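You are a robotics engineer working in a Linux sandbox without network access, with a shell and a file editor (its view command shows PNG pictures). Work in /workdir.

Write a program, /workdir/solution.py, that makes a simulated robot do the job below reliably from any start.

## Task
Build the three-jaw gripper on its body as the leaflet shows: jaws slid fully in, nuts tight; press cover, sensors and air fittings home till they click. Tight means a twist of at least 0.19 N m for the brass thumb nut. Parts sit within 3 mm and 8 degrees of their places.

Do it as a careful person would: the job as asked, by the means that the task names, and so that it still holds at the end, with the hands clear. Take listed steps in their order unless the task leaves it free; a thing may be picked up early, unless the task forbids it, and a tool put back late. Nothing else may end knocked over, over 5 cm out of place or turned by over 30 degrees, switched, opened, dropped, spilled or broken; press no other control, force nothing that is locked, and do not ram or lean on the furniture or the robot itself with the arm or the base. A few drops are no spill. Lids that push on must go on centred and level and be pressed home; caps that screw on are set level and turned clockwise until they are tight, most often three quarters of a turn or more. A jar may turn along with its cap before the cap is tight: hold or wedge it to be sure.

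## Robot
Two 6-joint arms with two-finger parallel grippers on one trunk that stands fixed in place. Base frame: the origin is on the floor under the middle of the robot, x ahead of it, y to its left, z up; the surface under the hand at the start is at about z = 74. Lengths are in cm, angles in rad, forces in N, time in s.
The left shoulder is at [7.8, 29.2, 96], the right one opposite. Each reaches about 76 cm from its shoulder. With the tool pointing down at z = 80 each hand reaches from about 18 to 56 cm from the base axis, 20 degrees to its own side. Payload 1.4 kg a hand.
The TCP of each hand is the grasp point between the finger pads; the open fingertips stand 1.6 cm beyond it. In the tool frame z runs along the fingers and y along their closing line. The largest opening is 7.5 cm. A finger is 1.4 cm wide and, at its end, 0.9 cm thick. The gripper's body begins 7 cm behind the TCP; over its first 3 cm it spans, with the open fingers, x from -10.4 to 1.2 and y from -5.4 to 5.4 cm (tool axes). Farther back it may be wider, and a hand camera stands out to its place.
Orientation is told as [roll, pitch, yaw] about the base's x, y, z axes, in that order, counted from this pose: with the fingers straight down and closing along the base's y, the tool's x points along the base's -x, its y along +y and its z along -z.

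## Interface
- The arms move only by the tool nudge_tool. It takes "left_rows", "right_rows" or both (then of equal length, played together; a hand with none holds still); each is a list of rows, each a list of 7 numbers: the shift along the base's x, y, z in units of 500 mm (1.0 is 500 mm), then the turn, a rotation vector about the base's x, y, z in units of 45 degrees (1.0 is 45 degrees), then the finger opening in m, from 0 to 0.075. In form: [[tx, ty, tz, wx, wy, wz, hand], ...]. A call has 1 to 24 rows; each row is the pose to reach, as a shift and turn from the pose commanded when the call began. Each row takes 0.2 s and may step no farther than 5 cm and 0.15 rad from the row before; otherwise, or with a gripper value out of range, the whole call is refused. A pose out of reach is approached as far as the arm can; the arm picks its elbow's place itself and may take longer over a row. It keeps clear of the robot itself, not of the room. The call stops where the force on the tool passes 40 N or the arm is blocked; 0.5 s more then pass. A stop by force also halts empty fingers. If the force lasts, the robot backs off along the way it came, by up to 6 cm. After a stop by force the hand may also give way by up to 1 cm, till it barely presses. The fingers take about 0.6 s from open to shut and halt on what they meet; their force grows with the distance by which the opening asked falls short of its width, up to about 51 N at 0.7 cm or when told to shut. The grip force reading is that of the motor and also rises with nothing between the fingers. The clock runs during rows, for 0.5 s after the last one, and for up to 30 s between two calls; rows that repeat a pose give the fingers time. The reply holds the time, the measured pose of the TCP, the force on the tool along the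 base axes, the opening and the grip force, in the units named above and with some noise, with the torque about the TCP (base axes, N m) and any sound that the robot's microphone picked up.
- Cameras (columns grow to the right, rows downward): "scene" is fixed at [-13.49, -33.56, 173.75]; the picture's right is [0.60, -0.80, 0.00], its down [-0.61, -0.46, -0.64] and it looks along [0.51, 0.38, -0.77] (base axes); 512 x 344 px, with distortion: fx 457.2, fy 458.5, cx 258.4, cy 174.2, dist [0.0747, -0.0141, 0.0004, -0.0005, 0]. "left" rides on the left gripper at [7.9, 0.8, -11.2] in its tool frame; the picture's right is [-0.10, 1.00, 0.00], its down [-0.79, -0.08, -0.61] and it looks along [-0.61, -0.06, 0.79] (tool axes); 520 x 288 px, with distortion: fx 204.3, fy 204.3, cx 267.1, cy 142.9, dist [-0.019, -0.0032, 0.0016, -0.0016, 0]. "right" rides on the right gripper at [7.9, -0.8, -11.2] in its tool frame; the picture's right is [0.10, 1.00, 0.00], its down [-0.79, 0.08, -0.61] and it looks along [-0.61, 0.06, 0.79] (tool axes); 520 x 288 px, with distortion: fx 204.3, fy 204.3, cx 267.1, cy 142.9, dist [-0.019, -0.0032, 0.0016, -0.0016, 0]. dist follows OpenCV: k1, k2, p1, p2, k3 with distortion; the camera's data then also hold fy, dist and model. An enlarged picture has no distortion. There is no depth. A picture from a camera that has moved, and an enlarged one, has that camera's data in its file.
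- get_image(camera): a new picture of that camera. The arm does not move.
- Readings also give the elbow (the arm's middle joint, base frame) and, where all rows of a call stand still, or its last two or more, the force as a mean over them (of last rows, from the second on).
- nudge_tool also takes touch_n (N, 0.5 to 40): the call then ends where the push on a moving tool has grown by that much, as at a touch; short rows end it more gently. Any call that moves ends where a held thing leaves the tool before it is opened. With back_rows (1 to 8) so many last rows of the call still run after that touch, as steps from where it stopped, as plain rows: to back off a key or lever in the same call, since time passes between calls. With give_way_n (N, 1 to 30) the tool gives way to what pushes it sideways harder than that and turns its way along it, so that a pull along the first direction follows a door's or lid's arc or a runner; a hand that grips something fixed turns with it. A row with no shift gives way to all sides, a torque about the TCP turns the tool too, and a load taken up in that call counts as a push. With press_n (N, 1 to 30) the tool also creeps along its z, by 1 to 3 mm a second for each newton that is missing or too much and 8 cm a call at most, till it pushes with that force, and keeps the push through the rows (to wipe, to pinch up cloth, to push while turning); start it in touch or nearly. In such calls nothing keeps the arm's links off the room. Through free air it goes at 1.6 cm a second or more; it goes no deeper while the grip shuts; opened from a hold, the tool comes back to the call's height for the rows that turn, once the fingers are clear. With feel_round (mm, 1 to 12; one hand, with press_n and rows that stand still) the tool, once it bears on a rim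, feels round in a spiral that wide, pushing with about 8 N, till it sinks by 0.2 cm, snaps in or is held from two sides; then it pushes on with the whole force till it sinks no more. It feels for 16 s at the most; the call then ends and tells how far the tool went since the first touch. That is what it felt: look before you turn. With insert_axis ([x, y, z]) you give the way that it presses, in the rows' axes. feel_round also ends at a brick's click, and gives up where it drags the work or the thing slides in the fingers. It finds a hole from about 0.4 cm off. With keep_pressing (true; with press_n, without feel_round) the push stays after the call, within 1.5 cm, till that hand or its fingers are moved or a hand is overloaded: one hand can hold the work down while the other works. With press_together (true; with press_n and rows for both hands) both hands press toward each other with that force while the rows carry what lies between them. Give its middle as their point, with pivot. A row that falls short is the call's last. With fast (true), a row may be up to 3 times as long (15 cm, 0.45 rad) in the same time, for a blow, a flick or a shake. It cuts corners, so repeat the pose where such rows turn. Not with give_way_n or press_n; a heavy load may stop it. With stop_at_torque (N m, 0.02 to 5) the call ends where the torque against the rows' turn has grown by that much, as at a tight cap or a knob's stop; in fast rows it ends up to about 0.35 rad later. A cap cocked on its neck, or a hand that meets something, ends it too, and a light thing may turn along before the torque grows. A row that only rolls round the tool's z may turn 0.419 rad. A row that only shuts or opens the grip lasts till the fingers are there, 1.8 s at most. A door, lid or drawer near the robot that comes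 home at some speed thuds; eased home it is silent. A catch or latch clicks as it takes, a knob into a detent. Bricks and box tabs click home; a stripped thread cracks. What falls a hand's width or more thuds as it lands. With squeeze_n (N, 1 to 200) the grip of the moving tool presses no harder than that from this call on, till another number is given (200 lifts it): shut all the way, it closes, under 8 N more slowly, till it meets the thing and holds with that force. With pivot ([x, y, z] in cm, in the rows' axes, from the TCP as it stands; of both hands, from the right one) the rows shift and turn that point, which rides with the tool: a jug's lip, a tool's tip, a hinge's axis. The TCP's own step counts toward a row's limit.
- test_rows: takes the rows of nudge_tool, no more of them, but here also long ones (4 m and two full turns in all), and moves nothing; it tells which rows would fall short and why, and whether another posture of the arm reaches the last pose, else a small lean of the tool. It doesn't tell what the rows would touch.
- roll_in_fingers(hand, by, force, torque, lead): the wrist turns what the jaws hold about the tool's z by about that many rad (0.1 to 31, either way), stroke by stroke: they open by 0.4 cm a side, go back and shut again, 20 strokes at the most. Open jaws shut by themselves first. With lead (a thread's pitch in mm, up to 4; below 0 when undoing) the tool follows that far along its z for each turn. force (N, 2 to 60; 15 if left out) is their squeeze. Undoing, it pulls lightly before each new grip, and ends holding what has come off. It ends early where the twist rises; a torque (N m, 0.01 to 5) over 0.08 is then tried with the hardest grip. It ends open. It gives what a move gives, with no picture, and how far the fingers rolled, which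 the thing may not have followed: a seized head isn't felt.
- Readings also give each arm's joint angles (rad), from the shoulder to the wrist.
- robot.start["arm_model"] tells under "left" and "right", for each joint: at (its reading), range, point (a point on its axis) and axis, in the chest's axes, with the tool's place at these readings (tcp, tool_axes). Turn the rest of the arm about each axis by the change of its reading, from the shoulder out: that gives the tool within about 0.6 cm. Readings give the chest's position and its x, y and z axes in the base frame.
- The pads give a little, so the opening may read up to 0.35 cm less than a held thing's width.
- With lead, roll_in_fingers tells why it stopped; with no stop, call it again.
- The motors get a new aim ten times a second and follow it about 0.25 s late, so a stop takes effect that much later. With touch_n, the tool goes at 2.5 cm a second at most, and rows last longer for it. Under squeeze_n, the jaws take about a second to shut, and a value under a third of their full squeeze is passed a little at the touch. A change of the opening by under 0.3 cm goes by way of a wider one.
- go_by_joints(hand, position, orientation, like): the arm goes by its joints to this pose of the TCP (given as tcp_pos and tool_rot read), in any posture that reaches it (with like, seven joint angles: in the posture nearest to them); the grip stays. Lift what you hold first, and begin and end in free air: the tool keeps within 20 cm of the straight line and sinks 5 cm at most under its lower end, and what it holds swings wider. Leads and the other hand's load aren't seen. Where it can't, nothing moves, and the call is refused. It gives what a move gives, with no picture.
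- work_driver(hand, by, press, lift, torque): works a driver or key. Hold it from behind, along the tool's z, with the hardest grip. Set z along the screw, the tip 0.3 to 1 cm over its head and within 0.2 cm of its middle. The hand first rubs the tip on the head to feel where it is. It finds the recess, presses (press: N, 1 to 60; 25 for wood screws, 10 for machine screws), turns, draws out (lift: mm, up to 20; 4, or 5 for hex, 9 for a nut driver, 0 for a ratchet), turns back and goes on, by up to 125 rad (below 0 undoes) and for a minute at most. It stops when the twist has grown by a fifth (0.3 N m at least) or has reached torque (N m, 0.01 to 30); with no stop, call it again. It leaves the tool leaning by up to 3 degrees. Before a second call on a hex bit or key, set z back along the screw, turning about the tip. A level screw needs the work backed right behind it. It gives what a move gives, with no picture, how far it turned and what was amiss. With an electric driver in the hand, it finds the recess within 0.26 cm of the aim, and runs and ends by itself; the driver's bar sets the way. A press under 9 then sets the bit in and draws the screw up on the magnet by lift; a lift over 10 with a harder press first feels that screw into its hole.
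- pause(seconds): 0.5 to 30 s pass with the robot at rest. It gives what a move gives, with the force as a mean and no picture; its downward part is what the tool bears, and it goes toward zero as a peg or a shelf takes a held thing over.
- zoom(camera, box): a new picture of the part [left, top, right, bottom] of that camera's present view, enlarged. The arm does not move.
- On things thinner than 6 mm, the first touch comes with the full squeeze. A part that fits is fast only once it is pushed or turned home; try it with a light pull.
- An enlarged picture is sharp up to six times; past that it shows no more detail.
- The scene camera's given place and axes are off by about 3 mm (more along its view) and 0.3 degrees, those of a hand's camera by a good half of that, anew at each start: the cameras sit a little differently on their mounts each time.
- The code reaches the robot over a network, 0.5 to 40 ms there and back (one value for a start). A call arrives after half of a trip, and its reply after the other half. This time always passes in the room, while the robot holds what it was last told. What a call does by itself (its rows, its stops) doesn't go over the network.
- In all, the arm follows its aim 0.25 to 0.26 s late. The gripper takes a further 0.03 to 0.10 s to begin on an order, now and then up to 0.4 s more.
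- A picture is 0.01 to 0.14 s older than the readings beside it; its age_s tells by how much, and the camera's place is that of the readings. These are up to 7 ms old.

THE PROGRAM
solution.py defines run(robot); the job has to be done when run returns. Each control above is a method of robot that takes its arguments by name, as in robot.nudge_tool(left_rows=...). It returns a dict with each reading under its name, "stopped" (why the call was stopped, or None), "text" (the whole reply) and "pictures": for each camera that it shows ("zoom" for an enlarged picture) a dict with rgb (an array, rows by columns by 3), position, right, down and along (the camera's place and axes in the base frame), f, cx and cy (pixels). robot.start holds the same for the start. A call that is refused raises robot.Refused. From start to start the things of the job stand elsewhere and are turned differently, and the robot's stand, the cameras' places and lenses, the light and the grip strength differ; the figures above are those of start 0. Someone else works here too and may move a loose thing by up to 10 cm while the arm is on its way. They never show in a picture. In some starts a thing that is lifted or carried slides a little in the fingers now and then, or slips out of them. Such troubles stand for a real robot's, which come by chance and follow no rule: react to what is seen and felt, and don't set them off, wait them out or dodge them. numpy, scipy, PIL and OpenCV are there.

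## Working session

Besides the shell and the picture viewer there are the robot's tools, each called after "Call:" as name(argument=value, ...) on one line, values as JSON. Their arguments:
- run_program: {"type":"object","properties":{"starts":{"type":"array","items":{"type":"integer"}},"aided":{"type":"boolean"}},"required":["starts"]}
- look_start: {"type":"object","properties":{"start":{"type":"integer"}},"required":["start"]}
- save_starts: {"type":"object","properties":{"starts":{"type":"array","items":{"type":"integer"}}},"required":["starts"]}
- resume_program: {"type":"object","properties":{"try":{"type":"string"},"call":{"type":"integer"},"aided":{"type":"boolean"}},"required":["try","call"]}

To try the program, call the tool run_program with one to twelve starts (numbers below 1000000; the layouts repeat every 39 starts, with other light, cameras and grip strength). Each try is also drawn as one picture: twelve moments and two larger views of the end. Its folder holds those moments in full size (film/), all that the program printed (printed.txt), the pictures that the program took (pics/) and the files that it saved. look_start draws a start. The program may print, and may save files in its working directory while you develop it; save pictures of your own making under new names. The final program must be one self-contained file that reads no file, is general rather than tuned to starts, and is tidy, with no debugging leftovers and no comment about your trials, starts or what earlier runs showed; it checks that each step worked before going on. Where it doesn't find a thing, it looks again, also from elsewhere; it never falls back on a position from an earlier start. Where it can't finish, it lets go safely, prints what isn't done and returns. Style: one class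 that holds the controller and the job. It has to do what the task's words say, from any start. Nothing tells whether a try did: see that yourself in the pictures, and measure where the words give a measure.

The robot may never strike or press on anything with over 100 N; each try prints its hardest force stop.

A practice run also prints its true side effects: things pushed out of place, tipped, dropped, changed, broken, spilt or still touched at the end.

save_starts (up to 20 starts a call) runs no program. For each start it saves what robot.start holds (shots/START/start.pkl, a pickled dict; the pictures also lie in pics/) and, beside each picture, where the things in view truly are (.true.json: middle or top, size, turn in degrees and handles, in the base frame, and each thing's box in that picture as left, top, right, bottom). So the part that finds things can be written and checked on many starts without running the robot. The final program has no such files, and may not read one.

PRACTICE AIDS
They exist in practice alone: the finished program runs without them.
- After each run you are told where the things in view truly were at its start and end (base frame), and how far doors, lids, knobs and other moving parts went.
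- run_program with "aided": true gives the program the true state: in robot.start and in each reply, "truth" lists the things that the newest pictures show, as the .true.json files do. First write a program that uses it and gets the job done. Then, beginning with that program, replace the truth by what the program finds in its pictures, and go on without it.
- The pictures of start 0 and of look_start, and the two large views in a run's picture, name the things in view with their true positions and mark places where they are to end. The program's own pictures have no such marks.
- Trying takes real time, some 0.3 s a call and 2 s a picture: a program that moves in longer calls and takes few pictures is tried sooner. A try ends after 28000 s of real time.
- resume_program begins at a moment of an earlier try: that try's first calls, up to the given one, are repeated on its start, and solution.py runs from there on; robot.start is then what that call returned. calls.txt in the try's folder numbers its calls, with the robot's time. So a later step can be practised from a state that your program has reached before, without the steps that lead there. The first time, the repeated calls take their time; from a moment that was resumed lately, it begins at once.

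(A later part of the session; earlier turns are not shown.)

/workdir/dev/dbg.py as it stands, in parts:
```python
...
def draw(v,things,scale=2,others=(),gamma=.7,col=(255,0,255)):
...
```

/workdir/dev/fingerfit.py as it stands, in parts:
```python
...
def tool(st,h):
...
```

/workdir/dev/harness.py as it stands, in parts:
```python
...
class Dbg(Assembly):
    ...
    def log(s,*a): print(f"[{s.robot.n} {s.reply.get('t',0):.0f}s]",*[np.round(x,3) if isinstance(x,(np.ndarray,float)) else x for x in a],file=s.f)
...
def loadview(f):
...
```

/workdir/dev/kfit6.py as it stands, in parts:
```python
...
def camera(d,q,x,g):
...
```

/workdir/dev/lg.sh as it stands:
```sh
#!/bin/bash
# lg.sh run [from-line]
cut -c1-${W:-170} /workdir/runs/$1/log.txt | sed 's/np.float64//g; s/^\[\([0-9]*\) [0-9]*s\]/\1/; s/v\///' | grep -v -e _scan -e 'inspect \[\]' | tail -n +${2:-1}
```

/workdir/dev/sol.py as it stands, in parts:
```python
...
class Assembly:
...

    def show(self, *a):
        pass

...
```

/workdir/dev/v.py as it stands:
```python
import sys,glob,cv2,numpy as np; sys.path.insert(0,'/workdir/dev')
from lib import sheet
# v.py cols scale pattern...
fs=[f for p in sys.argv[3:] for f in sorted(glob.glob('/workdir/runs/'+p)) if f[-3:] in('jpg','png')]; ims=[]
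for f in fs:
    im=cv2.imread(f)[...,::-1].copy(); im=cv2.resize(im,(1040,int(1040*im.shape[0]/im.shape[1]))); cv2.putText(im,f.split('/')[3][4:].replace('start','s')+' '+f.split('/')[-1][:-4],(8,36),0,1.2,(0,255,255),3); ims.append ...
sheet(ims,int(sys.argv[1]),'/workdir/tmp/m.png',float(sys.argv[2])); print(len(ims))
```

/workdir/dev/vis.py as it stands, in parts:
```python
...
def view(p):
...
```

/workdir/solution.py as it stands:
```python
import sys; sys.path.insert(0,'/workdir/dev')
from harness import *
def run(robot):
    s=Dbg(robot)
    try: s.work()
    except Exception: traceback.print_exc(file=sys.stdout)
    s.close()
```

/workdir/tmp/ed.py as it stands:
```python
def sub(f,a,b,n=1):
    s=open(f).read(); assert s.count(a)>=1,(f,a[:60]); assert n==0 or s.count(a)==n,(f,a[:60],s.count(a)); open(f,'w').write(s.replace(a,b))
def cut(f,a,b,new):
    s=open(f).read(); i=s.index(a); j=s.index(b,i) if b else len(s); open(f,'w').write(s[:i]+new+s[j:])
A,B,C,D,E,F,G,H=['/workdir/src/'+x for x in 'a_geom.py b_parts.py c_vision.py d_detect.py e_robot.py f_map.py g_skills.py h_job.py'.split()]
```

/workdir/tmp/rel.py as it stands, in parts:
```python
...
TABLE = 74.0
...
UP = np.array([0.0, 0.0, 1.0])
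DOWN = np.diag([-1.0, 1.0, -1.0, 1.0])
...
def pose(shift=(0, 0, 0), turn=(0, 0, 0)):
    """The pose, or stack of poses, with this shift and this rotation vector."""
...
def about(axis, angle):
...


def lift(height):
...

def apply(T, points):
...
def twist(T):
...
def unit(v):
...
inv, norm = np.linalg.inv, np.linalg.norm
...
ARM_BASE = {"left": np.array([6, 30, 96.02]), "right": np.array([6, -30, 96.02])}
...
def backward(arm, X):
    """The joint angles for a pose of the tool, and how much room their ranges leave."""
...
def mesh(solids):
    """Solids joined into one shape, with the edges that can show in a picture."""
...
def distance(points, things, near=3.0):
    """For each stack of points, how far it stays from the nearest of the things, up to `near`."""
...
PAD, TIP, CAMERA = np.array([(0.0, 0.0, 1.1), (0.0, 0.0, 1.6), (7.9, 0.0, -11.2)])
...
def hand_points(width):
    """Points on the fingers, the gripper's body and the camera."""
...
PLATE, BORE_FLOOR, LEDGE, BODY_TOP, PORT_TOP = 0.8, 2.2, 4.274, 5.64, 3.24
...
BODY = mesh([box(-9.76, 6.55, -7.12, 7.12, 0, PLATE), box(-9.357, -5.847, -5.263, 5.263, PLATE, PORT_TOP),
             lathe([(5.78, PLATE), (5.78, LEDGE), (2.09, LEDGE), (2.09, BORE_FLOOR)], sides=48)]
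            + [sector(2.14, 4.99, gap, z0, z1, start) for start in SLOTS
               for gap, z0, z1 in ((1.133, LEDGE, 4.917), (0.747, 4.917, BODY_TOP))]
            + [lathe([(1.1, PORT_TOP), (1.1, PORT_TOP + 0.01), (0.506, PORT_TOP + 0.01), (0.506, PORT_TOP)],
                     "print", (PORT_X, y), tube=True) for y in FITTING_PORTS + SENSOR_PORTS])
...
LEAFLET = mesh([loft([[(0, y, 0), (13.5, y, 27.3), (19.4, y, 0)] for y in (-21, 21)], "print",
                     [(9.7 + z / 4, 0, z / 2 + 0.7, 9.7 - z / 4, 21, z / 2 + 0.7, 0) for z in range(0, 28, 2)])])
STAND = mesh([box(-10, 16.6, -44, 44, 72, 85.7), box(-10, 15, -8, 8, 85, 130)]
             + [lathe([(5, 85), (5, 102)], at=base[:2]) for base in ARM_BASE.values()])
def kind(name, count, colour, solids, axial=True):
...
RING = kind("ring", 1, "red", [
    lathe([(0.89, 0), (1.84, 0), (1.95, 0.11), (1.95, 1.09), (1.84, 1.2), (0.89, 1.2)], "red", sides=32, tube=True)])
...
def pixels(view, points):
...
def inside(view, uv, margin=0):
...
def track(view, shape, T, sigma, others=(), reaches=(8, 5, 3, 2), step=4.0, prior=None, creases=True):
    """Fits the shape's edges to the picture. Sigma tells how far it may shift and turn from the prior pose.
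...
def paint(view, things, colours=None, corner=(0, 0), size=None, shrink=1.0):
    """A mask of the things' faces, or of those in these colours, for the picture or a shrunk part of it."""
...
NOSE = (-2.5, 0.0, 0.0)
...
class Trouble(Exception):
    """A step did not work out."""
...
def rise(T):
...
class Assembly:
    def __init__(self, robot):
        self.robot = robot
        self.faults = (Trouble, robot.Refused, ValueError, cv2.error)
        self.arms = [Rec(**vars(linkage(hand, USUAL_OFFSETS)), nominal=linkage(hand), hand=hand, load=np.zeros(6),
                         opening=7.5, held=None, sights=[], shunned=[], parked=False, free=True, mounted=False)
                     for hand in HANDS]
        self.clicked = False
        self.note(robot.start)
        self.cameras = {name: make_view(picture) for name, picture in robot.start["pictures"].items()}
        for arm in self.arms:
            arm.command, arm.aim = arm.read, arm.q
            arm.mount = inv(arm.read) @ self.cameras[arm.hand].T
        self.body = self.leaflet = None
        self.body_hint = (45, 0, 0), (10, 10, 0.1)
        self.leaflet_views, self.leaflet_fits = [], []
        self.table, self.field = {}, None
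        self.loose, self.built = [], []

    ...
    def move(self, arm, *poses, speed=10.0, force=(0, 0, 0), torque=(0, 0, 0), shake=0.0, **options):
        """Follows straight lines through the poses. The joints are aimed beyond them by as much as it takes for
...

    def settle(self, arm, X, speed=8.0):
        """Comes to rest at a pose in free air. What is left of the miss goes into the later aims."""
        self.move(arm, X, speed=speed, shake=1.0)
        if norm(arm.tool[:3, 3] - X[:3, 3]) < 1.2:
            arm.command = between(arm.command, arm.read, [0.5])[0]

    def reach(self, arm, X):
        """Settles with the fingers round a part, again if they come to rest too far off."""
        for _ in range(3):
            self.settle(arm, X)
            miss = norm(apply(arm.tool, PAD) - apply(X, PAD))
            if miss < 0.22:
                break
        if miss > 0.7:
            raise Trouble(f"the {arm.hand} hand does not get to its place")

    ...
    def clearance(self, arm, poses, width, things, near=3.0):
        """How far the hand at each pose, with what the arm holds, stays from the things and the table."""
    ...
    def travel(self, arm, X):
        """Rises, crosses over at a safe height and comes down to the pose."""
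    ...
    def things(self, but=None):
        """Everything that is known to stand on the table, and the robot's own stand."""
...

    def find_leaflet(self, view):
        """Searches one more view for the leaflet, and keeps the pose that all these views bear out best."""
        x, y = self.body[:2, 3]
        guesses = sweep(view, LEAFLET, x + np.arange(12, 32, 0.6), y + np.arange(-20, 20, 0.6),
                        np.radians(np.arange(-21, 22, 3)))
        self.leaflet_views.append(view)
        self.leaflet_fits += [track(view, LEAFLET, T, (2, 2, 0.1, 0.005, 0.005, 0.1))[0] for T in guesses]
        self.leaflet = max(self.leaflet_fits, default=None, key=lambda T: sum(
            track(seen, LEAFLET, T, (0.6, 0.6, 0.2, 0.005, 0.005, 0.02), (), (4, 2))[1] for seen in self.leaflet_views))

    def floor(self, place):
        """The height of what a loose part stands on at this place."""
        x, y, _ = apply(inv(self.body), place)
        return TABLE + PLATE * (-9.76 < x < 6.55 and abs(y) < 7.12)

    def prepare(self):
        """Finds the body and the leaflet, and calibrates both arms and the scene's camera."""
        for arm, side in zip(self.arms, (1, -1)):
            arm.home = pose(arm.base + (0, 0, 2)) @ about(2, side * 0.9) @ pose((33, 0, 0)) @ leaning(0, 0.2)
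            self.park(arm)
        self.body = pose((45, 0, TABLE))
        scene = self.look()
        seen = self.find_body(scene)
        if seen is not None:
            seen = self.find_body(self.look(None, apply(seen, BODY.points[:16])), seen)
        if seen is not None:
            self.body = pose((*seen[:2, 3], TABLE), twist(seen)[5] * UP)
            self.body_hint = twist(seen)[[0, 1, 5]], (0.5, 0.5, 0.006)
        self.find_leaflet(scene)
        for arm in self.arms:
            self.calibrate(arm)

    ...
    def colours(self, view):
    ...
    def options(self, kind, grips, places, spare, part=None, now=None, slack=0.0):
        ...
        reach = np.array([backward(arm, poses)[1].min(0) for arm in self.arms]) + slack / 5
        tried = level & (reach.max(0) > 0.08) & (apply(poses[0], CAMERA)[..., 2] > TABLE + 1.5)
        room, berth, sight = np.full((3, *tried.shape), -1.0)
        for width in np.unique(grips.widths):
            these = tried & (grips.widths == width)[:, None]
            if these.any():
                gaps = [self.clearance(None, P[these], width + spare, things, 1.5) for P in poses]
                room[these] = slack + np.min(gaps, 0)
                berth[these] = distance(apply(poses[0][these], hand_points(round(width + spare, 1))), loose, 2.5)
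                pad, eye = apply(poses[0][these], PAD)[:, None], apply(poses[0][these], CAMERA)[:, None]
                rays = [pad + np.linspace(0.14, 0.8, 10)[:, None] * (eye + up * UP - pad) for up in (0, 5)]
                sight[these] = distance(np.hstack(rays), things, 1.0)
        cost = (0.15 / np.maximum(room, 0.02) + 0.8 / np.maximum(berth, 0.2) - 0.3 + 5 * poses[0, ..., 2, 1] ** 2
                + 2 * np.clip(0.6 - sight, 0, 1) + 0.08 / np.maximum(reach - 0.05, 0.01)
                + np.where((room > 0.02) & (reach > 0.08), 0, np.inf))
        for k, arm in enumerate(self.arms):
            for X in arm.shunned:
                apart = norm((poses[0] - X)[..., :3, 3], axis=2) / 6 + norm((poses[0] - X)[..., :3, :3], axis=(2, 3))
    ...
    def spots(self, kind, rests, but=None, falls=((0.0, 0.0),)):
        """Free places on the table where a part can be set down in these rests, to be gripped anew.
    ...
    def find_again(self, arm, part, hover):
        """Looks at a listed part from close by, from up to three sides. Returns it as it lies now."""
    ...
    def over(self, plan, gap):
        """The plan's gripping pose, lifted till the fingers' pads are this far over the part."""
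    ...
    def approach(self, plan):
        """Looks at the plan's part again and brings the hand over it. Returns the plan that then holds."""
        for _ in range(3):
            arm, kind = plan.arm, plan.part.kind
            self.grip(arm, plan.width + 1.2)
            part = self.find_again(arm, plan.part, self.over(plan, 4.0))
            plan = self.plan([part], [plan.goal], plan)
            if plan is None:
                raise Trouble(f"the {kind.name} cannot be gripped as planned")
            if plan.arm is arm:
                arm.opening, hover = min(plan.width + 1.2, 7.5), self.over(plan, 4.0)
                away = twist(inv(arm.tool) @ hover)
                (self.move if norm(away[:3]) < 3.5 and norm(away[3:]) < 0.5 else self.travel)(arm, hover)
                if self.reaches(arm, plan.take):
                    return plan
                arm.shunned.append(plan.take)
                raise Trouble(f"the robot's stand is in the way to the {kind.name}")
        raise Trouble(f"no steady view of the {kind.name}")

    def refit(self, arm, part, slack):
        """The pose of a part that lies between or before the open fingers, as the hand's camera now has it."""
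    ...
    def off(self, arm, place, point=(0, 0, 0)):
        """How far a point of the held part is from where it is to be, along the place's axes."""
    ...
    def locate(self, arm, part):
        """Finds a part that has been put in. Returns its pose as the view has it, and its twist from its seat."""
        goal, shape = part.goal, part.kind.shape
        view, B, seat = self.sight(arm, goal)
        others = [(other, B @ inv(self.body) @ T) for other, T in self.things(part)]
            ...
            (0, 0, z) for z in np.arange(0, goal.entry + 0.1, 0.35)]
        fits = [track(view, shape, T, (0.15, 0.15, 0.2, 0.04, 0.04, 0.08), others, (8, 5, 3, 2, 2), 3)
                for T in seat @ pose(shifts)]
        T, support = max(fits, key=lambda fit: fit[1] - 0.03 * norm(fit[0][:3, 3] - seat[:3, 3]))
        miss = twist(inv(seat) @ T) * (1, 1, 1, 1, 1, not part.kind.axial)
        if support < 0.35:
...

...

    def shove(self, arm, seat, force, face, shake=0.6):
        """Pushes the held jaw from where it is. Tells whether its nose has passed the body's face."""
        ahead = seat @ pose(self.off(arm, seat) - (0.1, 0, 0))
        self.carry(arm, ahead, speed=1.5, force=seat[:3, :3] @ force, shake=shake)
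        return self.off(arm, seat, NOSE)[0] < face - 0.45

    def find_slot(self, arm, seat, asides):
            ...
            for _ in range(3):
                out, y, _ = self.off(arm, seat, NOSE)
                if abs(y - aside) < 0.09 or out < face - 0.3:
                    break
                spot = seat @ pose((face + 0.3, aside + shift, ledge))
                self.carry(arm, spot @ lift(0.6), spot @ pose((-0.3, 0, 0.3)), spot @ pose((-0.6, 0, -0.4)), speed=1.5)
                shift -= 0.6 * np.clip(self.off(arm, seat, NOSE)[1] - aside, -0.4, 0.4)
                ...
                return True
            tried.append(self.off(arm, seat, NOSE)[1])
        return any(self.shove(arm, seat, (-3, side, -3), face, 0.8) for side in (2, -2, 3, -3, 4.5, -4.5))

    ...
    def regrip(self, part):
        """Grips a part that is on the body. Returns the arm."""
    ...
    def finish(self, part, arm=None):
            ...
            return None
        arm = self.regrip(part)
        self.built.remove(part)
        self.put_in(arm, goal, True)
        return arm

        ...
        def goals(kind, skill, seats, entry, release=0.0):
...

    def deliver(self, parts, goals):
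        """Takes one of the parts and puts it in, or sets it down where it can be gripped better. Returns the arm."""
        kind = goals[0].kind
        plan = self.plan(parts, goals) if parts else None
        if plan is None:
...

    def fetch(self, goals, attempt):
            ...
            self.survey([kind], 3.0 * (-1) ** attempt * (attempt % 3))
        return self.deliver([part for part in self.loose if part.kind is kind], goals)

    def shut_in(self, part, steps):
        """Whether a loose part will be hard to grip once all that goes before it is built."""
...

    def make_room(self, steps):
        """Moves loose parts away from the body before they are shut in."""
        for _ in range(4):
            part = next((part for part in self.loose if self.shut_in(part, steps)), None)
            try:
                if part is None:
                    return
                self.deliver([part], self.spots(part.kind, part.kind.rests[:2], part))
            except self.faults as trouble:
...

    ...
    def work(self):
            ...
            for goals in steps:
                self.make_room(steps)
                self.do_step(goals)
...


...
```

View /workdir/tmp/m.png

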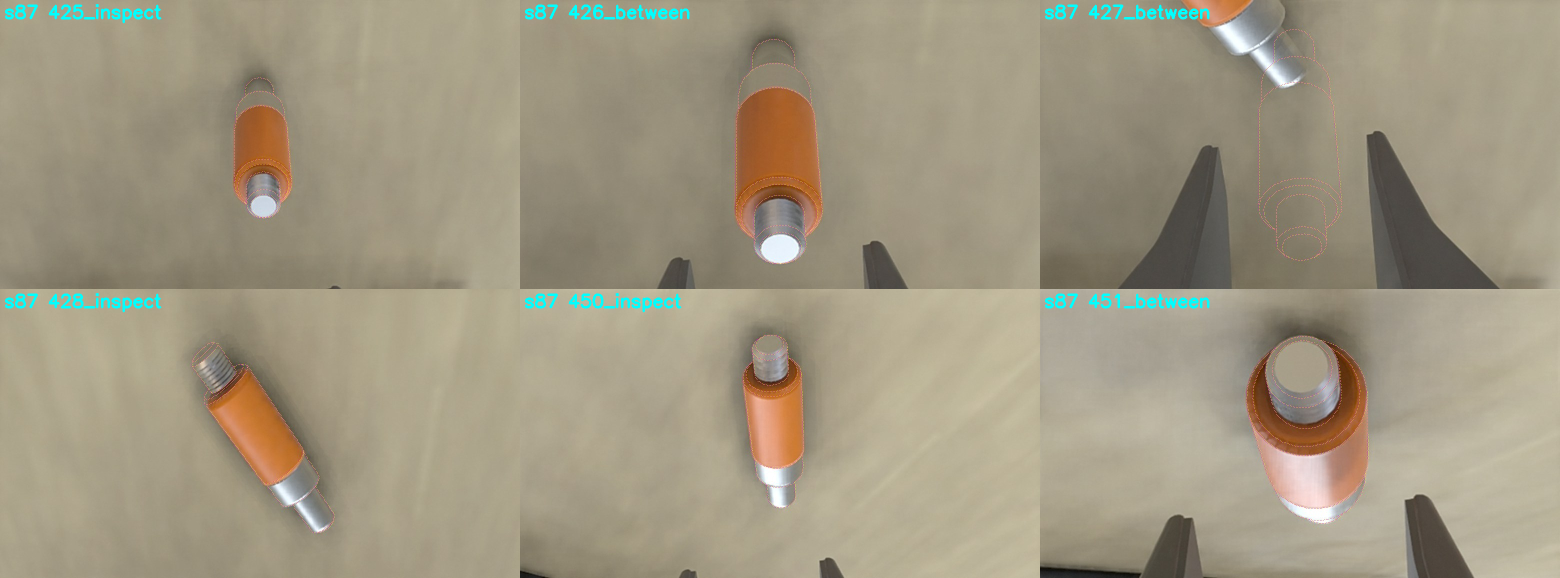

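```bash
cd /workdir; W=150 dev/lg.sh 039_start90 | grep -B7 -A5 "TROUBLE" | grep -v "_held\|_body"; W=150 dev/lg.sh 039_start86 | grep -B42 "TROUBLE" | grep -v "_held\|_body" | head -48; cat dev/offline.py
```

```text
748 twist 30 0.376 0.292
754 292_stack 0.652 [ 0.003  0.003  0.004 -0.001  0.002 -0.001]
754 293_done nut 0.884 [-0.031 -0.034  0.049 -0.036 -0.004 -0.   ]
754 plan nut ((14.824871424259884), 'left', array([ 23.156, -24.278,  75.368]), array([46.   , 29.315, 76.421]))
762 294_inspect [('nut', 0, 0.64)]
763 296_inspect [('nut', 0, 0.73)]
763 TROUBLE the nut cannot be gripped as planned
767 plan nut ((1.0266319640639627), 'right', array([ 38.139, -14.579,  74.229]), array([42.215,  3.381, 83.904]))
774 299_inspect [('nut', 0, 0.62)]
775 300_inspect [('sensor', 0, 0.71)]
779 301_between 0.54 [ 0.111 -0.043 -0.081] [-0.004 -0.015 -0.008]
781 reach [-0.211 -0.112 -0.078]
--
1254 STEP DONE fitting
1254 plan sensor ((0.5320961692532694), 'right', array([ 42.542, -14.99 ,  73.882]), array([36.124, -3.826, 75.94 ]))
1261 447_inspect [('sensor', 0, 0.6)]
1265 448_between 0.725 [-0.049  0.078 -0.005] [-0.    -0.001  0.007]
1267 reach [-0.202 -0.058 -0.072]
1268 reach [-0.031 -0.047 -0.156]
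1269 449_between 0.037 [-0.036 -0.002 -0.021] [ 0.003 -0.001 -0.001]
1269 TROUBLE the sensor has been moved
1274 450_inspect [('sensor', 1, 0.52)]
1274 plan sensor ((0.6561034921037633), 'right', array([ 56.923, -25.944,  73.62 ]), array([36.147,  3.974, 75.94 ]))
1279 453_inspect [('sensor', 0, 0.69)]
1283 454_between 0.735 [-0.031  0.234  0.034] [ 0.002 -0.008 -0.025]
1285 reach [-0.083 -0.008 -0.114]
300 land 3.569 [ 3.623  0.51  -0.395] -0.338
301 hop -0.338 [ 3.663 -0.22  -0.335]
302 hop -0.338 [ 3.607 -0.309 -0.295]
303 shove (-4, 0, -2.5) [ 3.242 -0.197 -0.445] [0.003 0.006 0.002]
304 shove (-4, 0, -2.5) [ 3.232 -0.194 -0.438] [-0.001  0.001  0.002]
305 shove (-4, 0, -2.5) [ 3.202 -0.198 -0.477] [-0.004 -0.002  0.004]
306 shove (-4, 0, -2.5) [ 3.218 -0.209 -0.47 ] [-0.006 -0.004  0.002]
307 shove (-3, 2, -3) [ 3.317 -0.024 -0.488] [ 0.004 -0.004  0.008]
308 shove (-3, -2, -3) [ 3.338 -0.264 -0.422] [-0.006 -0.011 -0.002]
309 shove (-3, 3, -3) [ 3.301  0.532 -0.545] [0.017 0.006 0.02 ]
310 shove (-3, -3, -3) [ 3.336 -0.046 -0.388] [-0.017 -0.012 -0.007]
311 shove (-3, 4.5, -3) [ 3.231  1.315 -0.525] [0.03  0.012 0.031]
312 shove (-3, -4.5, -3) [ 3.331 -0.132 -0.33 ] [-0.041 -0.022 -0.024]
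322 land 3.615 [ 3.578  0.339 -0.479] -0.432
323 hop -0.332 [ 3.667 -0.257 -0.322]
324 shove (-4, 0, -2.5) [ 3.277 -0.195 -0.442] [0.008 0.008 0.001]
325 shove (-4, 0, -2.5) [ 3.276 -0.224 -0.449] [-0.002  0.002  0.003]
326 shove (-4, 0, -2.5) [ 3.262 -0.204 -0.464] [-0.003 -0.002  0.003]
327 shove (-4, 0, -2.5) [ 3.269 -0.198 -0.456] [-0.003 -0.004  0.004]
328 shove (-4, 0, -2.5) [ 3.276 -0.19  -0.457] [-0.003 -0.004  0.   ]
329 shove (-3, 2, -3) [ 3.327  0.041 -0.517] [ 0.004 -0.002  0.009]
330 shove (-3, -2, -3) [ 3.375 -0.212 -0.442] [-0.007 -0.01  -0.002]
331 shove (-3, 3, -3) [ 3.326  0.675 -0.51 ] [0.017 0.01  0.021]
332 shove (-3, -3, -3) [ 3.373 -0.025 -0.356] [-0.022 -0.012 -0.009]
333 shove (-3, 4.5, -3) [ 3.138  2.064 -0.492] [0.054 0.03  0.039]
335 push [ 3.466  0.919 -0.199] [ 0.013 -0.044  0.03 ]
336 push [ 3.489  0.98  -0.252] [ 0.017 -0.046  0.021]
337 push [ 3.466  0.986 -0.078] [ 0.019 -0.042  0.022]
338 push [ 3.456  0.986 -0.098] [ 0.019 -0.042  0.022]
339 push [ 3.468  0.999 -0.042] [ 0.021 -0.04   0.021]
340 push [ 3.455  1.    -0.089] [ 0.02  -0.041  0.026]
341 push [ 3.455  0.993 -0.101] [ 0.021 -0.042  0.022]
342 push [ 3.45   0.981 -0.072] [ 0.021 -0.04   0.023]
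349 TROUBLE the jaw does not enter its slot
from bench import *
bodies=pickle.load(open('/workdir/tmp/bodies.pkl','rb'))
class Fake:
    Refused=Exception
    def __init__(s,n): s.start=start(n)
def world(n):
    s=Assembly(Fake(n)); b=np.array(bodies[n]); s.body=pose((*b[:2],TABLE),b[5]*UP); s.leaflet=pose((b[0]+21,b[1],TABLE))
    for th in truth(n):
        kind=[k for k in KINDS if k.name in th['name'].split()][0]
        rest=kind.rests[int(th['tilt']>20)]; T=about(2,np.radians(th['yaw']-90*(th['tilt']>20)))@rest
        c=np.array(th['centre']); T=pose((*(c-apply(T,kind.shape.middle))[:2],th['foot_top_z'][0]))@T
        s.loose.append(Rec(kind=kind,T=T))
    s.mark_field(); return s
def desc(p): return f"{p.arm.hand[0]}{p.cost:.1f}/{np.degrees(np.arcsin(-p.take[2,0])):.0f}"+('*' if p.goal.seat is None else '')
if __name__=='__main__':
  for n in map(int,sys.argv[1:]):
    s=world(n); t0=time.process_time(); steps=s.steps(); out=[f'{n}: body {s.body[0,3]:.0f},{s.body[1,3]:.0f} n={len(s.loose)}']
    for goals in steps:
        kind=goals[0].kind; o=[]
        for _ in range(4):
            part=next((p for p in s.loose if s.shut_in(p,steps)),None)
            if not part: break
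            p=s.plan([part],s.spots(part.kind,part.kind.rests[:2],part)); o.append('ROOM-'+part.kind.name+(desc(p) if p else 'NONE'))
            if p: part.T=p.goal.T
            else: break
        todo=list(goals)
        for _ in range(12):
            parts=[p for p in s.loose if p.kind is kind]
            if not todo: break
            if not parts:
                g=todo.pop(); s.built.append(Rec(kind=kind,T=s.body@g.seat,goal=g)); o.append('?'); continue
            p=s.plan(parts,todo)
            if p is None:
                o.append('NONE'+str(np.round(parts[0].T[:3,3]))); s.loose.remove(parts[0]); continue
            o.append(desc(p))
            if p.goal.seat is None: p.part.T=p.goal.T
            else:
                s.loose.remove(p.part); todo.remove(p.goal); s.built.append(Rec(kind=kind,T=s.body@p.goal.seat,goal=p.goal))
                if kind is NUT: o.append('('+'|'.join(str(len(s.stroke(a,s.built[-1]))) for a in s.arms)+')')
        out.append(kind.name[:3].upper()+' '+' '.join(o))
    print(' '.join(out),f'[{time.process_time()-t0:.0f}s]',flush=True)
```

```bash
cd /workdir; W=150 dev/lg.sh 039_start86 | grep -B75 "TROUBLE" | grep  "_held\|_body\|gripped\|land\|plan" | head -30; ls runs/039_start86/v | grep jpg | sed -n '108,135p' | tr '\n' ' '
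```

```text
238 113_body 0.726 [-0.019  0.096  0.056  0.005  0.004  0.001]
240 land 3.315 [ 3.438  0.251 -0.269] -0.034
243 114_held 0.708 0.711 [ 0.079  0.004 -0.097 -0.     0.002  0.014] [-0.214  0.042  1.104]
250 115_body 0.671 [-0.021  0.076  0.062  0.002  0.002  0.   ]
250 plan jaw ((1.1848117516896315), 'left', array([32.237, 23.456, 73.939]), array([47.822, -5.101, 78.274]))
270 gripped jaw left 0.46 0.6 pitch 36.688
272 124_held 0.669 0.697 [-0.002 -0.038  0.005 -0.    -0.001  0.015] [ 0.053 -0.038  1.122]
275 125_held 0.811 0.796 [ 0.305 -0.078 -0.215  0.005 -0.004 -0.002] [-0.063 -0.116  1.476]
276 126_body 0.679 [-0.196 -0.169 -0.065 -0.007  0.002 -0.001]
278 127_held 0.788 0.811 [-0.035 -0.009  0.024 -0.001 -0.    -0.006] [-0.049 -0.125  1.436]
279 128_body 0.679 [-0.091 -0.115 -0.084 -0.004  0.009 -0.005]
281 land 3.497 [ 3.507  0.276 -0.326] -0.265
294 129_held 0.834 0.802 [ 0.001  0.026 -0.     0.002 -0.    -0.005] [-0.05  -0.099  1.437]
295 130_body 0.677 [-0.002  0.17  -0.122 -0.     0.005 -0.007]
297 131_held 0.788 0.782 [ 0.076  0.009 -0.039 -0.     0.002 -0.007] [-0.088 -0.09   1.514]
298 132_body 0.675 [-0.064 -0.004 -0.046 -0.008  0.002  0.003]
300 land 3.569 [ 3.623  0.51  -0.395] -0.338
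316 133_held 0.801 0.797 [-0.069 -0.022  0.035  0.004 -0.002  0.017] [-0.054 -0.112  1.444]
317 134_body 0.69 [ 0.041  0.055 -0.013 -0.006  0.001  0.006]
319 135_held 0.785 0.773 [ 0.086  0.016 -0.045  0.003 -0.     0.001] [-0.096 -0.096  1.531]
320 136_body 0.693 [-0.109 -0.074 -0.066 -0.007  0.002  0.004]
322 land 3.615 [ 3.578  0.339 -0.479] -0.432
334 137_held 0.811 0.803 [ 0.029  0.048 -0.008 -0.001  0.002  0.   ] [-0.116 -0.048  1.555]
108_between.jpg 109_held.jpg 110_held.jpg 111_body.jpg 112_held.jpg 113_body.jpg 114_held.jpg 115_body.jpg 116_done.jpg 117_inspect.jpg 118_inspect.jpg 119_scan.jpg 120_inspect.jpg 121_inspect.jpg 122_between.jpg 123_between.jpg 124_held.jpg 125_held.jpg 126_body.jpg 127_held.jpg 128_body.jpg 129_held.jpg 130_body.jpg 131_held.jpg 132_body.jpg 133_held.jpg 134_body.jpg 135_held.jpg 
```

```bash
cd /workdir; python3 dev/v.py 2 0.75 '039_start86/v/12[45]_held.jpg' '039_start86/v/137_held.jpg' '039_start86/v/132_body.jpg'
```

```text
4
```

View /workdir/tmp/m.png

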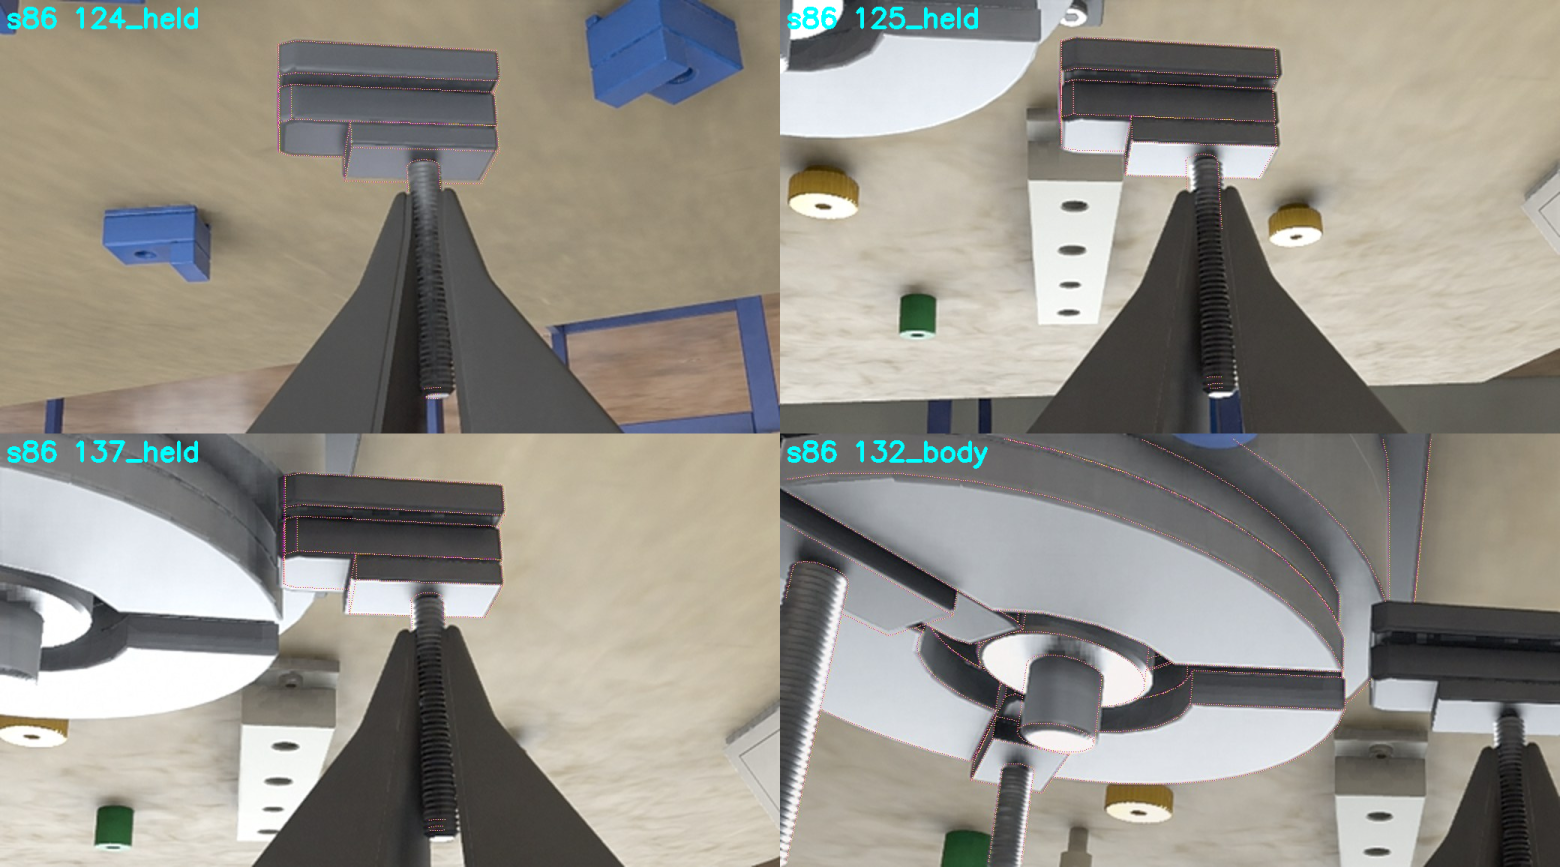

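```bash
cd /workdir; cp -r src tmp/src_039; cd tmp; cat > p48.py <<'EOF'
from ed import *
# leaflet
sub(E,'''        self.leaflet_views, self.leaflet_fits = [], []
''','''        self.leaflet_votes = np.zeros(LEAFLET_POSES.shape[:2])
''')
cut(E,'''    def find_leaflet(self, view):''','''    def floor(self, place):''','''    def find_leaflet(self, view):
        """Lets one more view vote on the leaflet's pose: there is to be paper inside its rim and table outside."""
        paper = (self.colours(view)["grey"] - 0.5) * (paint(view, view.covers + self.things()[:2]) == 0)
        for votes, poses in zip(self.leaflet_votes, LEAFLET_POSES):
            uv = pixels(view, apply(poses, LEAFLET_RIM))
            i, j = np.moveaxis(np.clip(uv + 0.5, 0, view.size - 1).astype(int), -1, 0)
            within, without = np.split(paper[j, i] * inside(view, uv), 2, 1)
            votes += (within - without).sum(1)
        self.leaflet = LEAFLET_POSES.reshape(-1, 4, 4)[self.leaflet_votes.argmax()]
        self.show(view, "leaflet", [(LEAFLET, self.leaflet)], twist(self.leaflet))

''')
sub(B,'''STAND = mesh(''','''LEAFLET_RIM = np.vstack([[(0.5 * z - out, y, z) for z, out in lower for y in np.linspace(-19, 19, 9)]
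                         + [(0.5 * z, side * y, z) for z in (2, 5, 8) for y in sides for side in (1, -1)]
                         for lower, sides in (([(0.4, 0), (1, 0)], (17, 19.5, 20.6)),
                                              ([(0, 0.4), (0, 1.2)], (21.5, 22.5, 25)))])
LEAFLET_POSES = pose([(x, y, TABLE) for x in np.arange(55, 83, 0.5) for y in np.arange(-36, 36, 1.0)],
                     np.arange(-0.36, 0.37, 0.04)[:, None, None] * UP)
STAND = mesh(''')
sub(E,'''        """Finds the body and the leaflet, and calibrates both arms and the scene's camera."""''','''        """Finds the body and the leaflet, and calibrates both arms."""''')
# gentler shake, wider opening
sub(E,'''    def settle(self, arm, X, speed=8.0):
        """Comes to rest at a pose in free air. What is left of the miss goes into the later aims."""
        self.move(arm, X, speed=speed, shake=1.0)''','''    def settle(self, arm, X, shake=1.0):
        """Comes to rest at a pose in free air. What is left of the miss goes into the later aims."""
        self.move(arm, X, speed=8, shake=shake)''')
sub(E,'''        for _ in range(3):
            self.settle(arm, X)
''','''        for shake in (0.7, 0.7, 0.85):
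            self.settle(arm, X, shake)
''')
sub(F,'''                arm.opening, hover = min(plan.width + 1.2, 7.5), self.over(plan, 4.0)
''','''                room = self.clearance(None, np.array(rise(plan.take)), plan.width + 1.2, self.things(part)).min()
                arm.opening, hover = min(plan.width + np.clip(0.6 + room, 1.2, 2.2), 7.5), self.over(plan, 4.0)
''')
sub(F,'''                berth[these] = distance(apply(poses[0][these], hand_points(round(width + spare, 1))), loose, 2.5)
''','''                hand = hand_points(round(width + spare, 1))
                berth[these] = np.min([distance(apply(P[these], hand), loose, 2.5) for P in poses[[0, -2]]], 0)
''')
# roll of the jaw
sub(G,'''    def shove(self, arm, seat, force, face, shake=0.6):
        """Pushes the held jaw from where it is. Tells whether its nose has passed the body's face."""
        ahead = seat @ pose(self.off(arm, seat) - (0.1, 0, 0))
''','''    def shove(self, arm, seat, force, face, shake=0.6, roll=0.0):
        """Pushes the held jaw from where it is. Tells whether its nose has passed the body's face."""
        ahead = seat @ pose(self.off(arm, seat) - (0.1, 0, 0), (roll, 0, 0))
''')
sub(G,'''            tried.append(self.off(arm, seat, NOSE)[1])
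''','''            out, y, _ = self.off(arm, seat, NOSE)
            if out < face - 0.3:
                return any(self.shove(arm, seat, (-5, 0, -2), face, 0.8, roll) for roll in (0.03, -0.03, 0.06, -0.06))
            tried.append(y)
''')
# drag
sub(F,'''    def show(self, *a):''','''    def drag(self, part, start, shift):
        """Sets one open fingertip down at a point on or beside a part, and draws it along. Returns the arm."""
        leans = np.array([0.2, 0.45, 0.7, 0.95, 1.15])[:, None] * (1, -1)
        turns = (about(2, np.arange(24) * np.pi / 12)[:, None] @ about(0, leans.ravel()) @ DOWN).reshape(-1, 4, 4)
        poses = pose(start - apply(turns, TIP) + 4.5 * np.sign(turns[:, 2, 1:2]) * turns[:, :3, 1]) @ turns
        way = pose(np.array([0, 0, 0.5, 1, 1])[:, None] * shift + np.array([5, 0.8, 0.8, 0.8, 5])[:, None] * UP)
        room = np.min([self.clearance(None, P @ poses, 7.5, self.things(part)) for P in way], 0)
        reach = np.array([backward(arm, way[:, None] @ poses)[1].min(0) for arm in self.arms])
        merit = np.minimum(np.minimum(room - 0.2, 10 * (reach - 0.15)), 1.5) * (1 - 0.5 * np.abs(turns[:, 2, 1]))
        a, k = np.unravel_index(merit.argmax(), merit.shape)
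        self.log("drag", part.kind.name, start, shift, a, room[k], reach[a, k], turns[k, 2, 1])
        if merit[a, k] <= 0:
            raise Trouble(f"the {part.kind.name} is out of the fingers' reach")
        arm = self.arms[a]
        arm.opening = 7.5
        self.travel(arm, lift(4) @ poses[k])
        self.settle(arm, lift(2) @ poses[k])
        X = pose(apply(self.refit(arm, part, 0.3), part.kind.shape.middle)
                 - apply(part.T, part.kind.shape.middle)) @ poses[k]
        self.settle(arm, lift(1.2) @ X, 0.7)
        for P in (X, pose(shift) @ X):
            self.move(arm, P, speed=2, force=-2 * UP)
            self.log("dragged", arm.tool[:3, 3] - P[:3, 3], arm.force)
        self.move(arm, lift(1.5) @ arm.tool, lift(5) @ arm.tool, speed=4)
        return arm

    def pull_clear(self, part):
        """Drags a part that cannot be gripped where it is toward the arms and away from other things."""
        shape, middle = part.kind.shape, apply(part.T, part.kind.shape.middle)
        arm = min(self.arms, key=lambda arm: norm(middle - arm.base))
        part = self.find_again(arm, part, arm.home)
        points, middle = apply(part.T, shape.points), apply(part.T, shape.middle)
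        shifts = apply(about(2, np.arange(24) * np.pi / 12), (5.0, 0, 0))
        rooms = np.array([distance(points + (share * shifts + 0.5 * UP)[:, None], self.things(part), 4.0)
                          for share in (0, 0.25, 0.5, 1)])
        far = np.min([norm((middle + shifts - base)[:, :2], axis=1) for base in ARM_BASE.values()], 0)
        merit = rooms[-1] - np.maximum(far - 58, 0) - 10 * (rooms.min(0) < min(rooms[0, 0] - 0.1, 0.5))
        merit += [min(cv2.pointPolygonTest(self.field, end[:2].tolist(), True), 0) for end in middle + shifts]
        shift = shifts[merit.argmax()]
        arm = self.drag(part, np.r_[(middle - 0.06 * shift)[:2], points[:, 2].max()], shift)
        part.T = pose(shift) @ part.T
        self.find_again(arm, part, arm.tool)
        return arm

    def show(self, *a):''')
sub(H,'''        if plan is None:
            self.loose = [part for part in self.loose if part not in parts]
            raise Trouble(f"no {kind.name} is found that can be gripped")
''','''        if plan is None:
            if parts and goals[0].seat is not None:
                return self.pull_clear(parts[0])
            raise Trouble(f"no {kind.name} is found that can be gripped")
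''')
sub(H,'''        plan = self.plan(parts, goals) if parts else None''','''        plan = self.plan(parts, goals) if parts and goals else None''')
sub(H,'''        kind = goals[0].kind
        plan = self.plan''','''        plan = self.plan''')
sub(H,'''    def deliver(self, parts, goals):''','''    def deliver(self, kind, parts, goals):''')
sub(H,'''            if parts and goals[0].seat is not None:''','''            if parts:''')
sub(H,'''self.deliver([part for part in self.loose if part.kind is kind], goals)''','''self.deliver(kind, [part for part in self.loose if part.kind is kind], goals)''')
sub(H,'''self.deliver([part], self.spots(''','''self.deliver(part.kind, [part], self.spots(''')
sub(H,'''    def make_room(self, steps):
        """Moves loose parts away from the body before they are shut in."""
        for _ in range(4):
            part = next((part for part in self.loose if self.shut_in(part, steps)), None)
''','''    def make_room(self, goals, steps):
        """Moves loose parts away from the body if they stand in the way to these goals, or before they are shut in."""
        way = apply(np.concatenate([goal.way for goal in goals]), goals[0].kind.shape.points)
        for _ in range(4):
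            part = next((part for part in self.loose
                         if distance(way, [(part.kind.shape, part.T)]).min() < 1.8 or self.shut_in(part, steps)), None)
''')
sub(H,'''self.make_room(steps)''','''self.make_room(goals, steps)''')
sub(G,'''        fits = [track(view, shape, T, (0.15, 0.15, 0.2, 0.04, 0.04, 0.08), others, (8, 5, 3, 2, 2), 3)
                for T in seat @ pose(shifts)]
''','''        guesses = list(seat @ pose(shifts))
        if part.kind is RING:
            guesses += list(seat @ about(2, np.arange(18) * np.pi / 18) @ RING.rests[1] @ pose(-shape.middle))
        fits = [track(view, shape, T, (0.15, 0.15, 0.2, 0.04, 0.04, 0.08), others, (8, 5, 3, 2, 2), 3) for T in guesses]
''')
sub(G,'''        arm = self.regrip(part)
        self.built.remove(part)
''','''        if part.kind is RING and abs(part.T[2, 2]) < 0.5:
            axis = unit(part.T[:3, 2] * (1, 1, 0))
            return self.drag(part, apply(self.body, BODY_TOP * UP) - 1.0 * axis, 2.2 * axis)
        arm = self.regrip(part)
        self.built.remove(part)
''')
EOF
python3 p48.py; cd ..; python3 dev/release.py tmp/rel.py; sed -i 's/s.shut_in(p,steps)),None)/s.shut_in(p,steps) or distance(apply(np.concatenate([g.way for g in goals]),kind.shape.points),[(p.kind.shape,p.T)]).min()<1.8),None)/' dev/offline.py
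cat > tmp/t21.py <<'EOF'
import sys; sys.path.insert(0,'/workdir/dev')
from harness import *
for d in sorted(glob.glob('/workdir/runs/03[89]_*')):
    L=[l for l in open(d+'/log.txt') if '_done ring' in l][:6]
    for l in L:
        n=l.split('v/')[1][:3]; v,Ts,w=loadview(f'{d}/v/{n}_done.pkl'); _,Bs,_=loadview(f'{d}/v/{int(n)-1:03d}_body.pkl'); B=Bs[0]; seat=B@lift(BORE_FLOOR); shape=RING.shape
        f=lambda G:max([track(v,shape,T,(0.15,0.15,0.2,0.04,0.04,0.08),[(BODY,B)],(8,5,3,2,2),3) for T in G],key=lambda fit: fit[1]-0.03*norm(fit[0][:3,3]-seat[:3,3]))
        a=f(seat@lift(np.arange(0,3.5,.35))); b=f(seat @ about(2, np.arange(18) * np.pi / 18) @ RING.rests[1] @ pose(-shape.middle))
        print(d[-7:],n,round(a[1],2),round((inv(seat)@a[0])[2,3],2),'edge',round(b[1],2),b[0][:3,2].round(2))
EOF
python3 tmp/t21.py
```

```text
2020 lines; long: []
unused in find_leaflet {'votes'}
unused def run
unused def __init__
start44 083 0.68 0.01 edge 0.38 [-0.76  0.65  0.04]
start46 075 0.8 0.08 edge 0.44 [-0.99  0.16  0.03]
start49 075 0.93 0.08 edge 0.44 [0.88 0.48 0.01]
start55 067 0.7 0.03 edge 0.37 [ 0.76  0.65 -0.05]
start65 061 0.89 0.0 edge 0.48 [-0.77  0.64  0.03]
start66 069 0.76 -0.05 edge 0.21 [ 0.18  0.98 -0.  ]
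start71 091 0.66 -0.03 edge 0.31 [ 0.75  0.66 -0.05]
start74 072 0.79 0.1 edge 0.45 [ 0.53  0.85 -0.05]
start75 064 0.73 -0.0 edge 0.43 [ 0.94  0.35 -0.03]
start77 068 0.67 0.02 edge 0.43 [-0.65  0.76  0.05]
start66 071 0.69 0.07 edge 0.33 [-0.49  0.87 -0.  ]
start78 073 0.81 0.05 edge 0.48 [-0.76  0.65  0.02]
start79 079 0.83 0.15 edge 0.48 [ 0.88  0.48 -0.03]
start80 073 0.36 1.78 edge 0.31 [ 0.78  0.63 -0.02]
start80 077 0.35 1.71 edge 0.35 [-0.99  0.15  0.06]
start80 081 0.35 1.72 edge 0.35 [-0.99  0.16  0.05]
start80 083 0.28 0.67 edge 0.39 [0.31 0.95 0.01]
start80 085 0.43 0.84 edge 0.38 [ 1.   -0.   -0.01]
start80 089 0.34 1.73 edge 0.31 [-0.99  0.16  0.05]
start81 076 0.73 0.11 edge 0.47 [-0.93  0.36  0.02]
start82 072 0.69 0.04 edge 0.37 [ 0.77  0.63 -0.02]
start84 075 0.67 0.03 edge 0.42 [-0.76  0.65  0.02]
start86 079 0.75 0.05 edge 0.39 [-0.67  0.74  0.03]
start87 080 0.76 0.1 edge 0.4 [-0.94  0.34  0.05]
start89 071 0.71 0.03 edge 0.39 [-0.87  0.48  0.05]
start90 070 0.74 0.12 edge 0.39 [-0.66  0.75  0.02]
start92 098 0.8 0.02 edge 0.49 [-0.77  0.64  0.03]
```

```bash
cd /workdir; cat > tmp/t22.py <<'EOF'
import sys; sys.path.insert(0,'/workdir/dev')
from harness import *
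d='/workdir/runs/039_start80'; ims=[]
for l in [l for l in open(d+'/log.txt') if '_done ring' in l][:6]:
    n=l.split('v/')[1][:3]; v,Ts,w=loadview(f'{d}/v/{n}_done.pkl'); _,Bs,_=loadview(f'{d}/v/{int(n)-1:03d}_body.pkl'); B=Bs[0]; seat=B@lift(BORE_FLOOR); shape=RING.shape
    t0=time.time()
    G=[seat@lift(2.0)@about(2,y)@about(1,t)@pose(-shape.middle) for y in np.arange(24)*np.pi/12 for t in (0.9,1.15,1.4)]
    fits=sorted([track(v,shape,T,(0.2,0.2,0.2,0.15,0.15,0.08),[(BODY,B)],(10,8,5,3,2,2),3) for T in G],key=lambda f:-f[1])
    b=fits[0]; print(n,[round(f[1],2) for f in fits[:4]],b[0][:3,2].round(2),apply(inv(seat)@b[0],shape.middle),time.time()-t0)
    ims.append(draw(v,[(shape,b[0])],1,[(BODY,B)]))
cv2.imwrite('/workdir/tmp/m.png',np.vstack([np.hstack(ims[:3]),np.hstack(ims[3:])])[...,::-1])
EOF
python3 tmp/t22.py
```

```text
073 [0.66, 0.66, 0.65, 0.54] [0.24 0.81 0.54] [-0.094 -0.103  1.989] 1.2936053276062012
077 [0.66, 0.65, 0.55, 0.38] [0.24 0.81 0.53] [-0.093 -0.103  2.008] 1.3656675815582275
081 [0.67, 0.66, 0.55, 0.38] [0.24 0.81 0.54] [-0.057 -0.119  1.959] 1.376659631729126
083 [0.76, 0.75, 0.71, 0.6] [0.21 0.83 0.52] [-0.008 -0.201  1.889] 1.260315179824829
085 [0.75, 0.67, 0.6, 0.39] [0.24 0.8  0.55] [ 0.033 -0.134  1.904] 1.2190277576446533
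089 [0.67, 0.65, 0.54, 0.4] [0.24 0.81 0.54] [-0.091 -0.106  2.007] 1.3416008949279785
```

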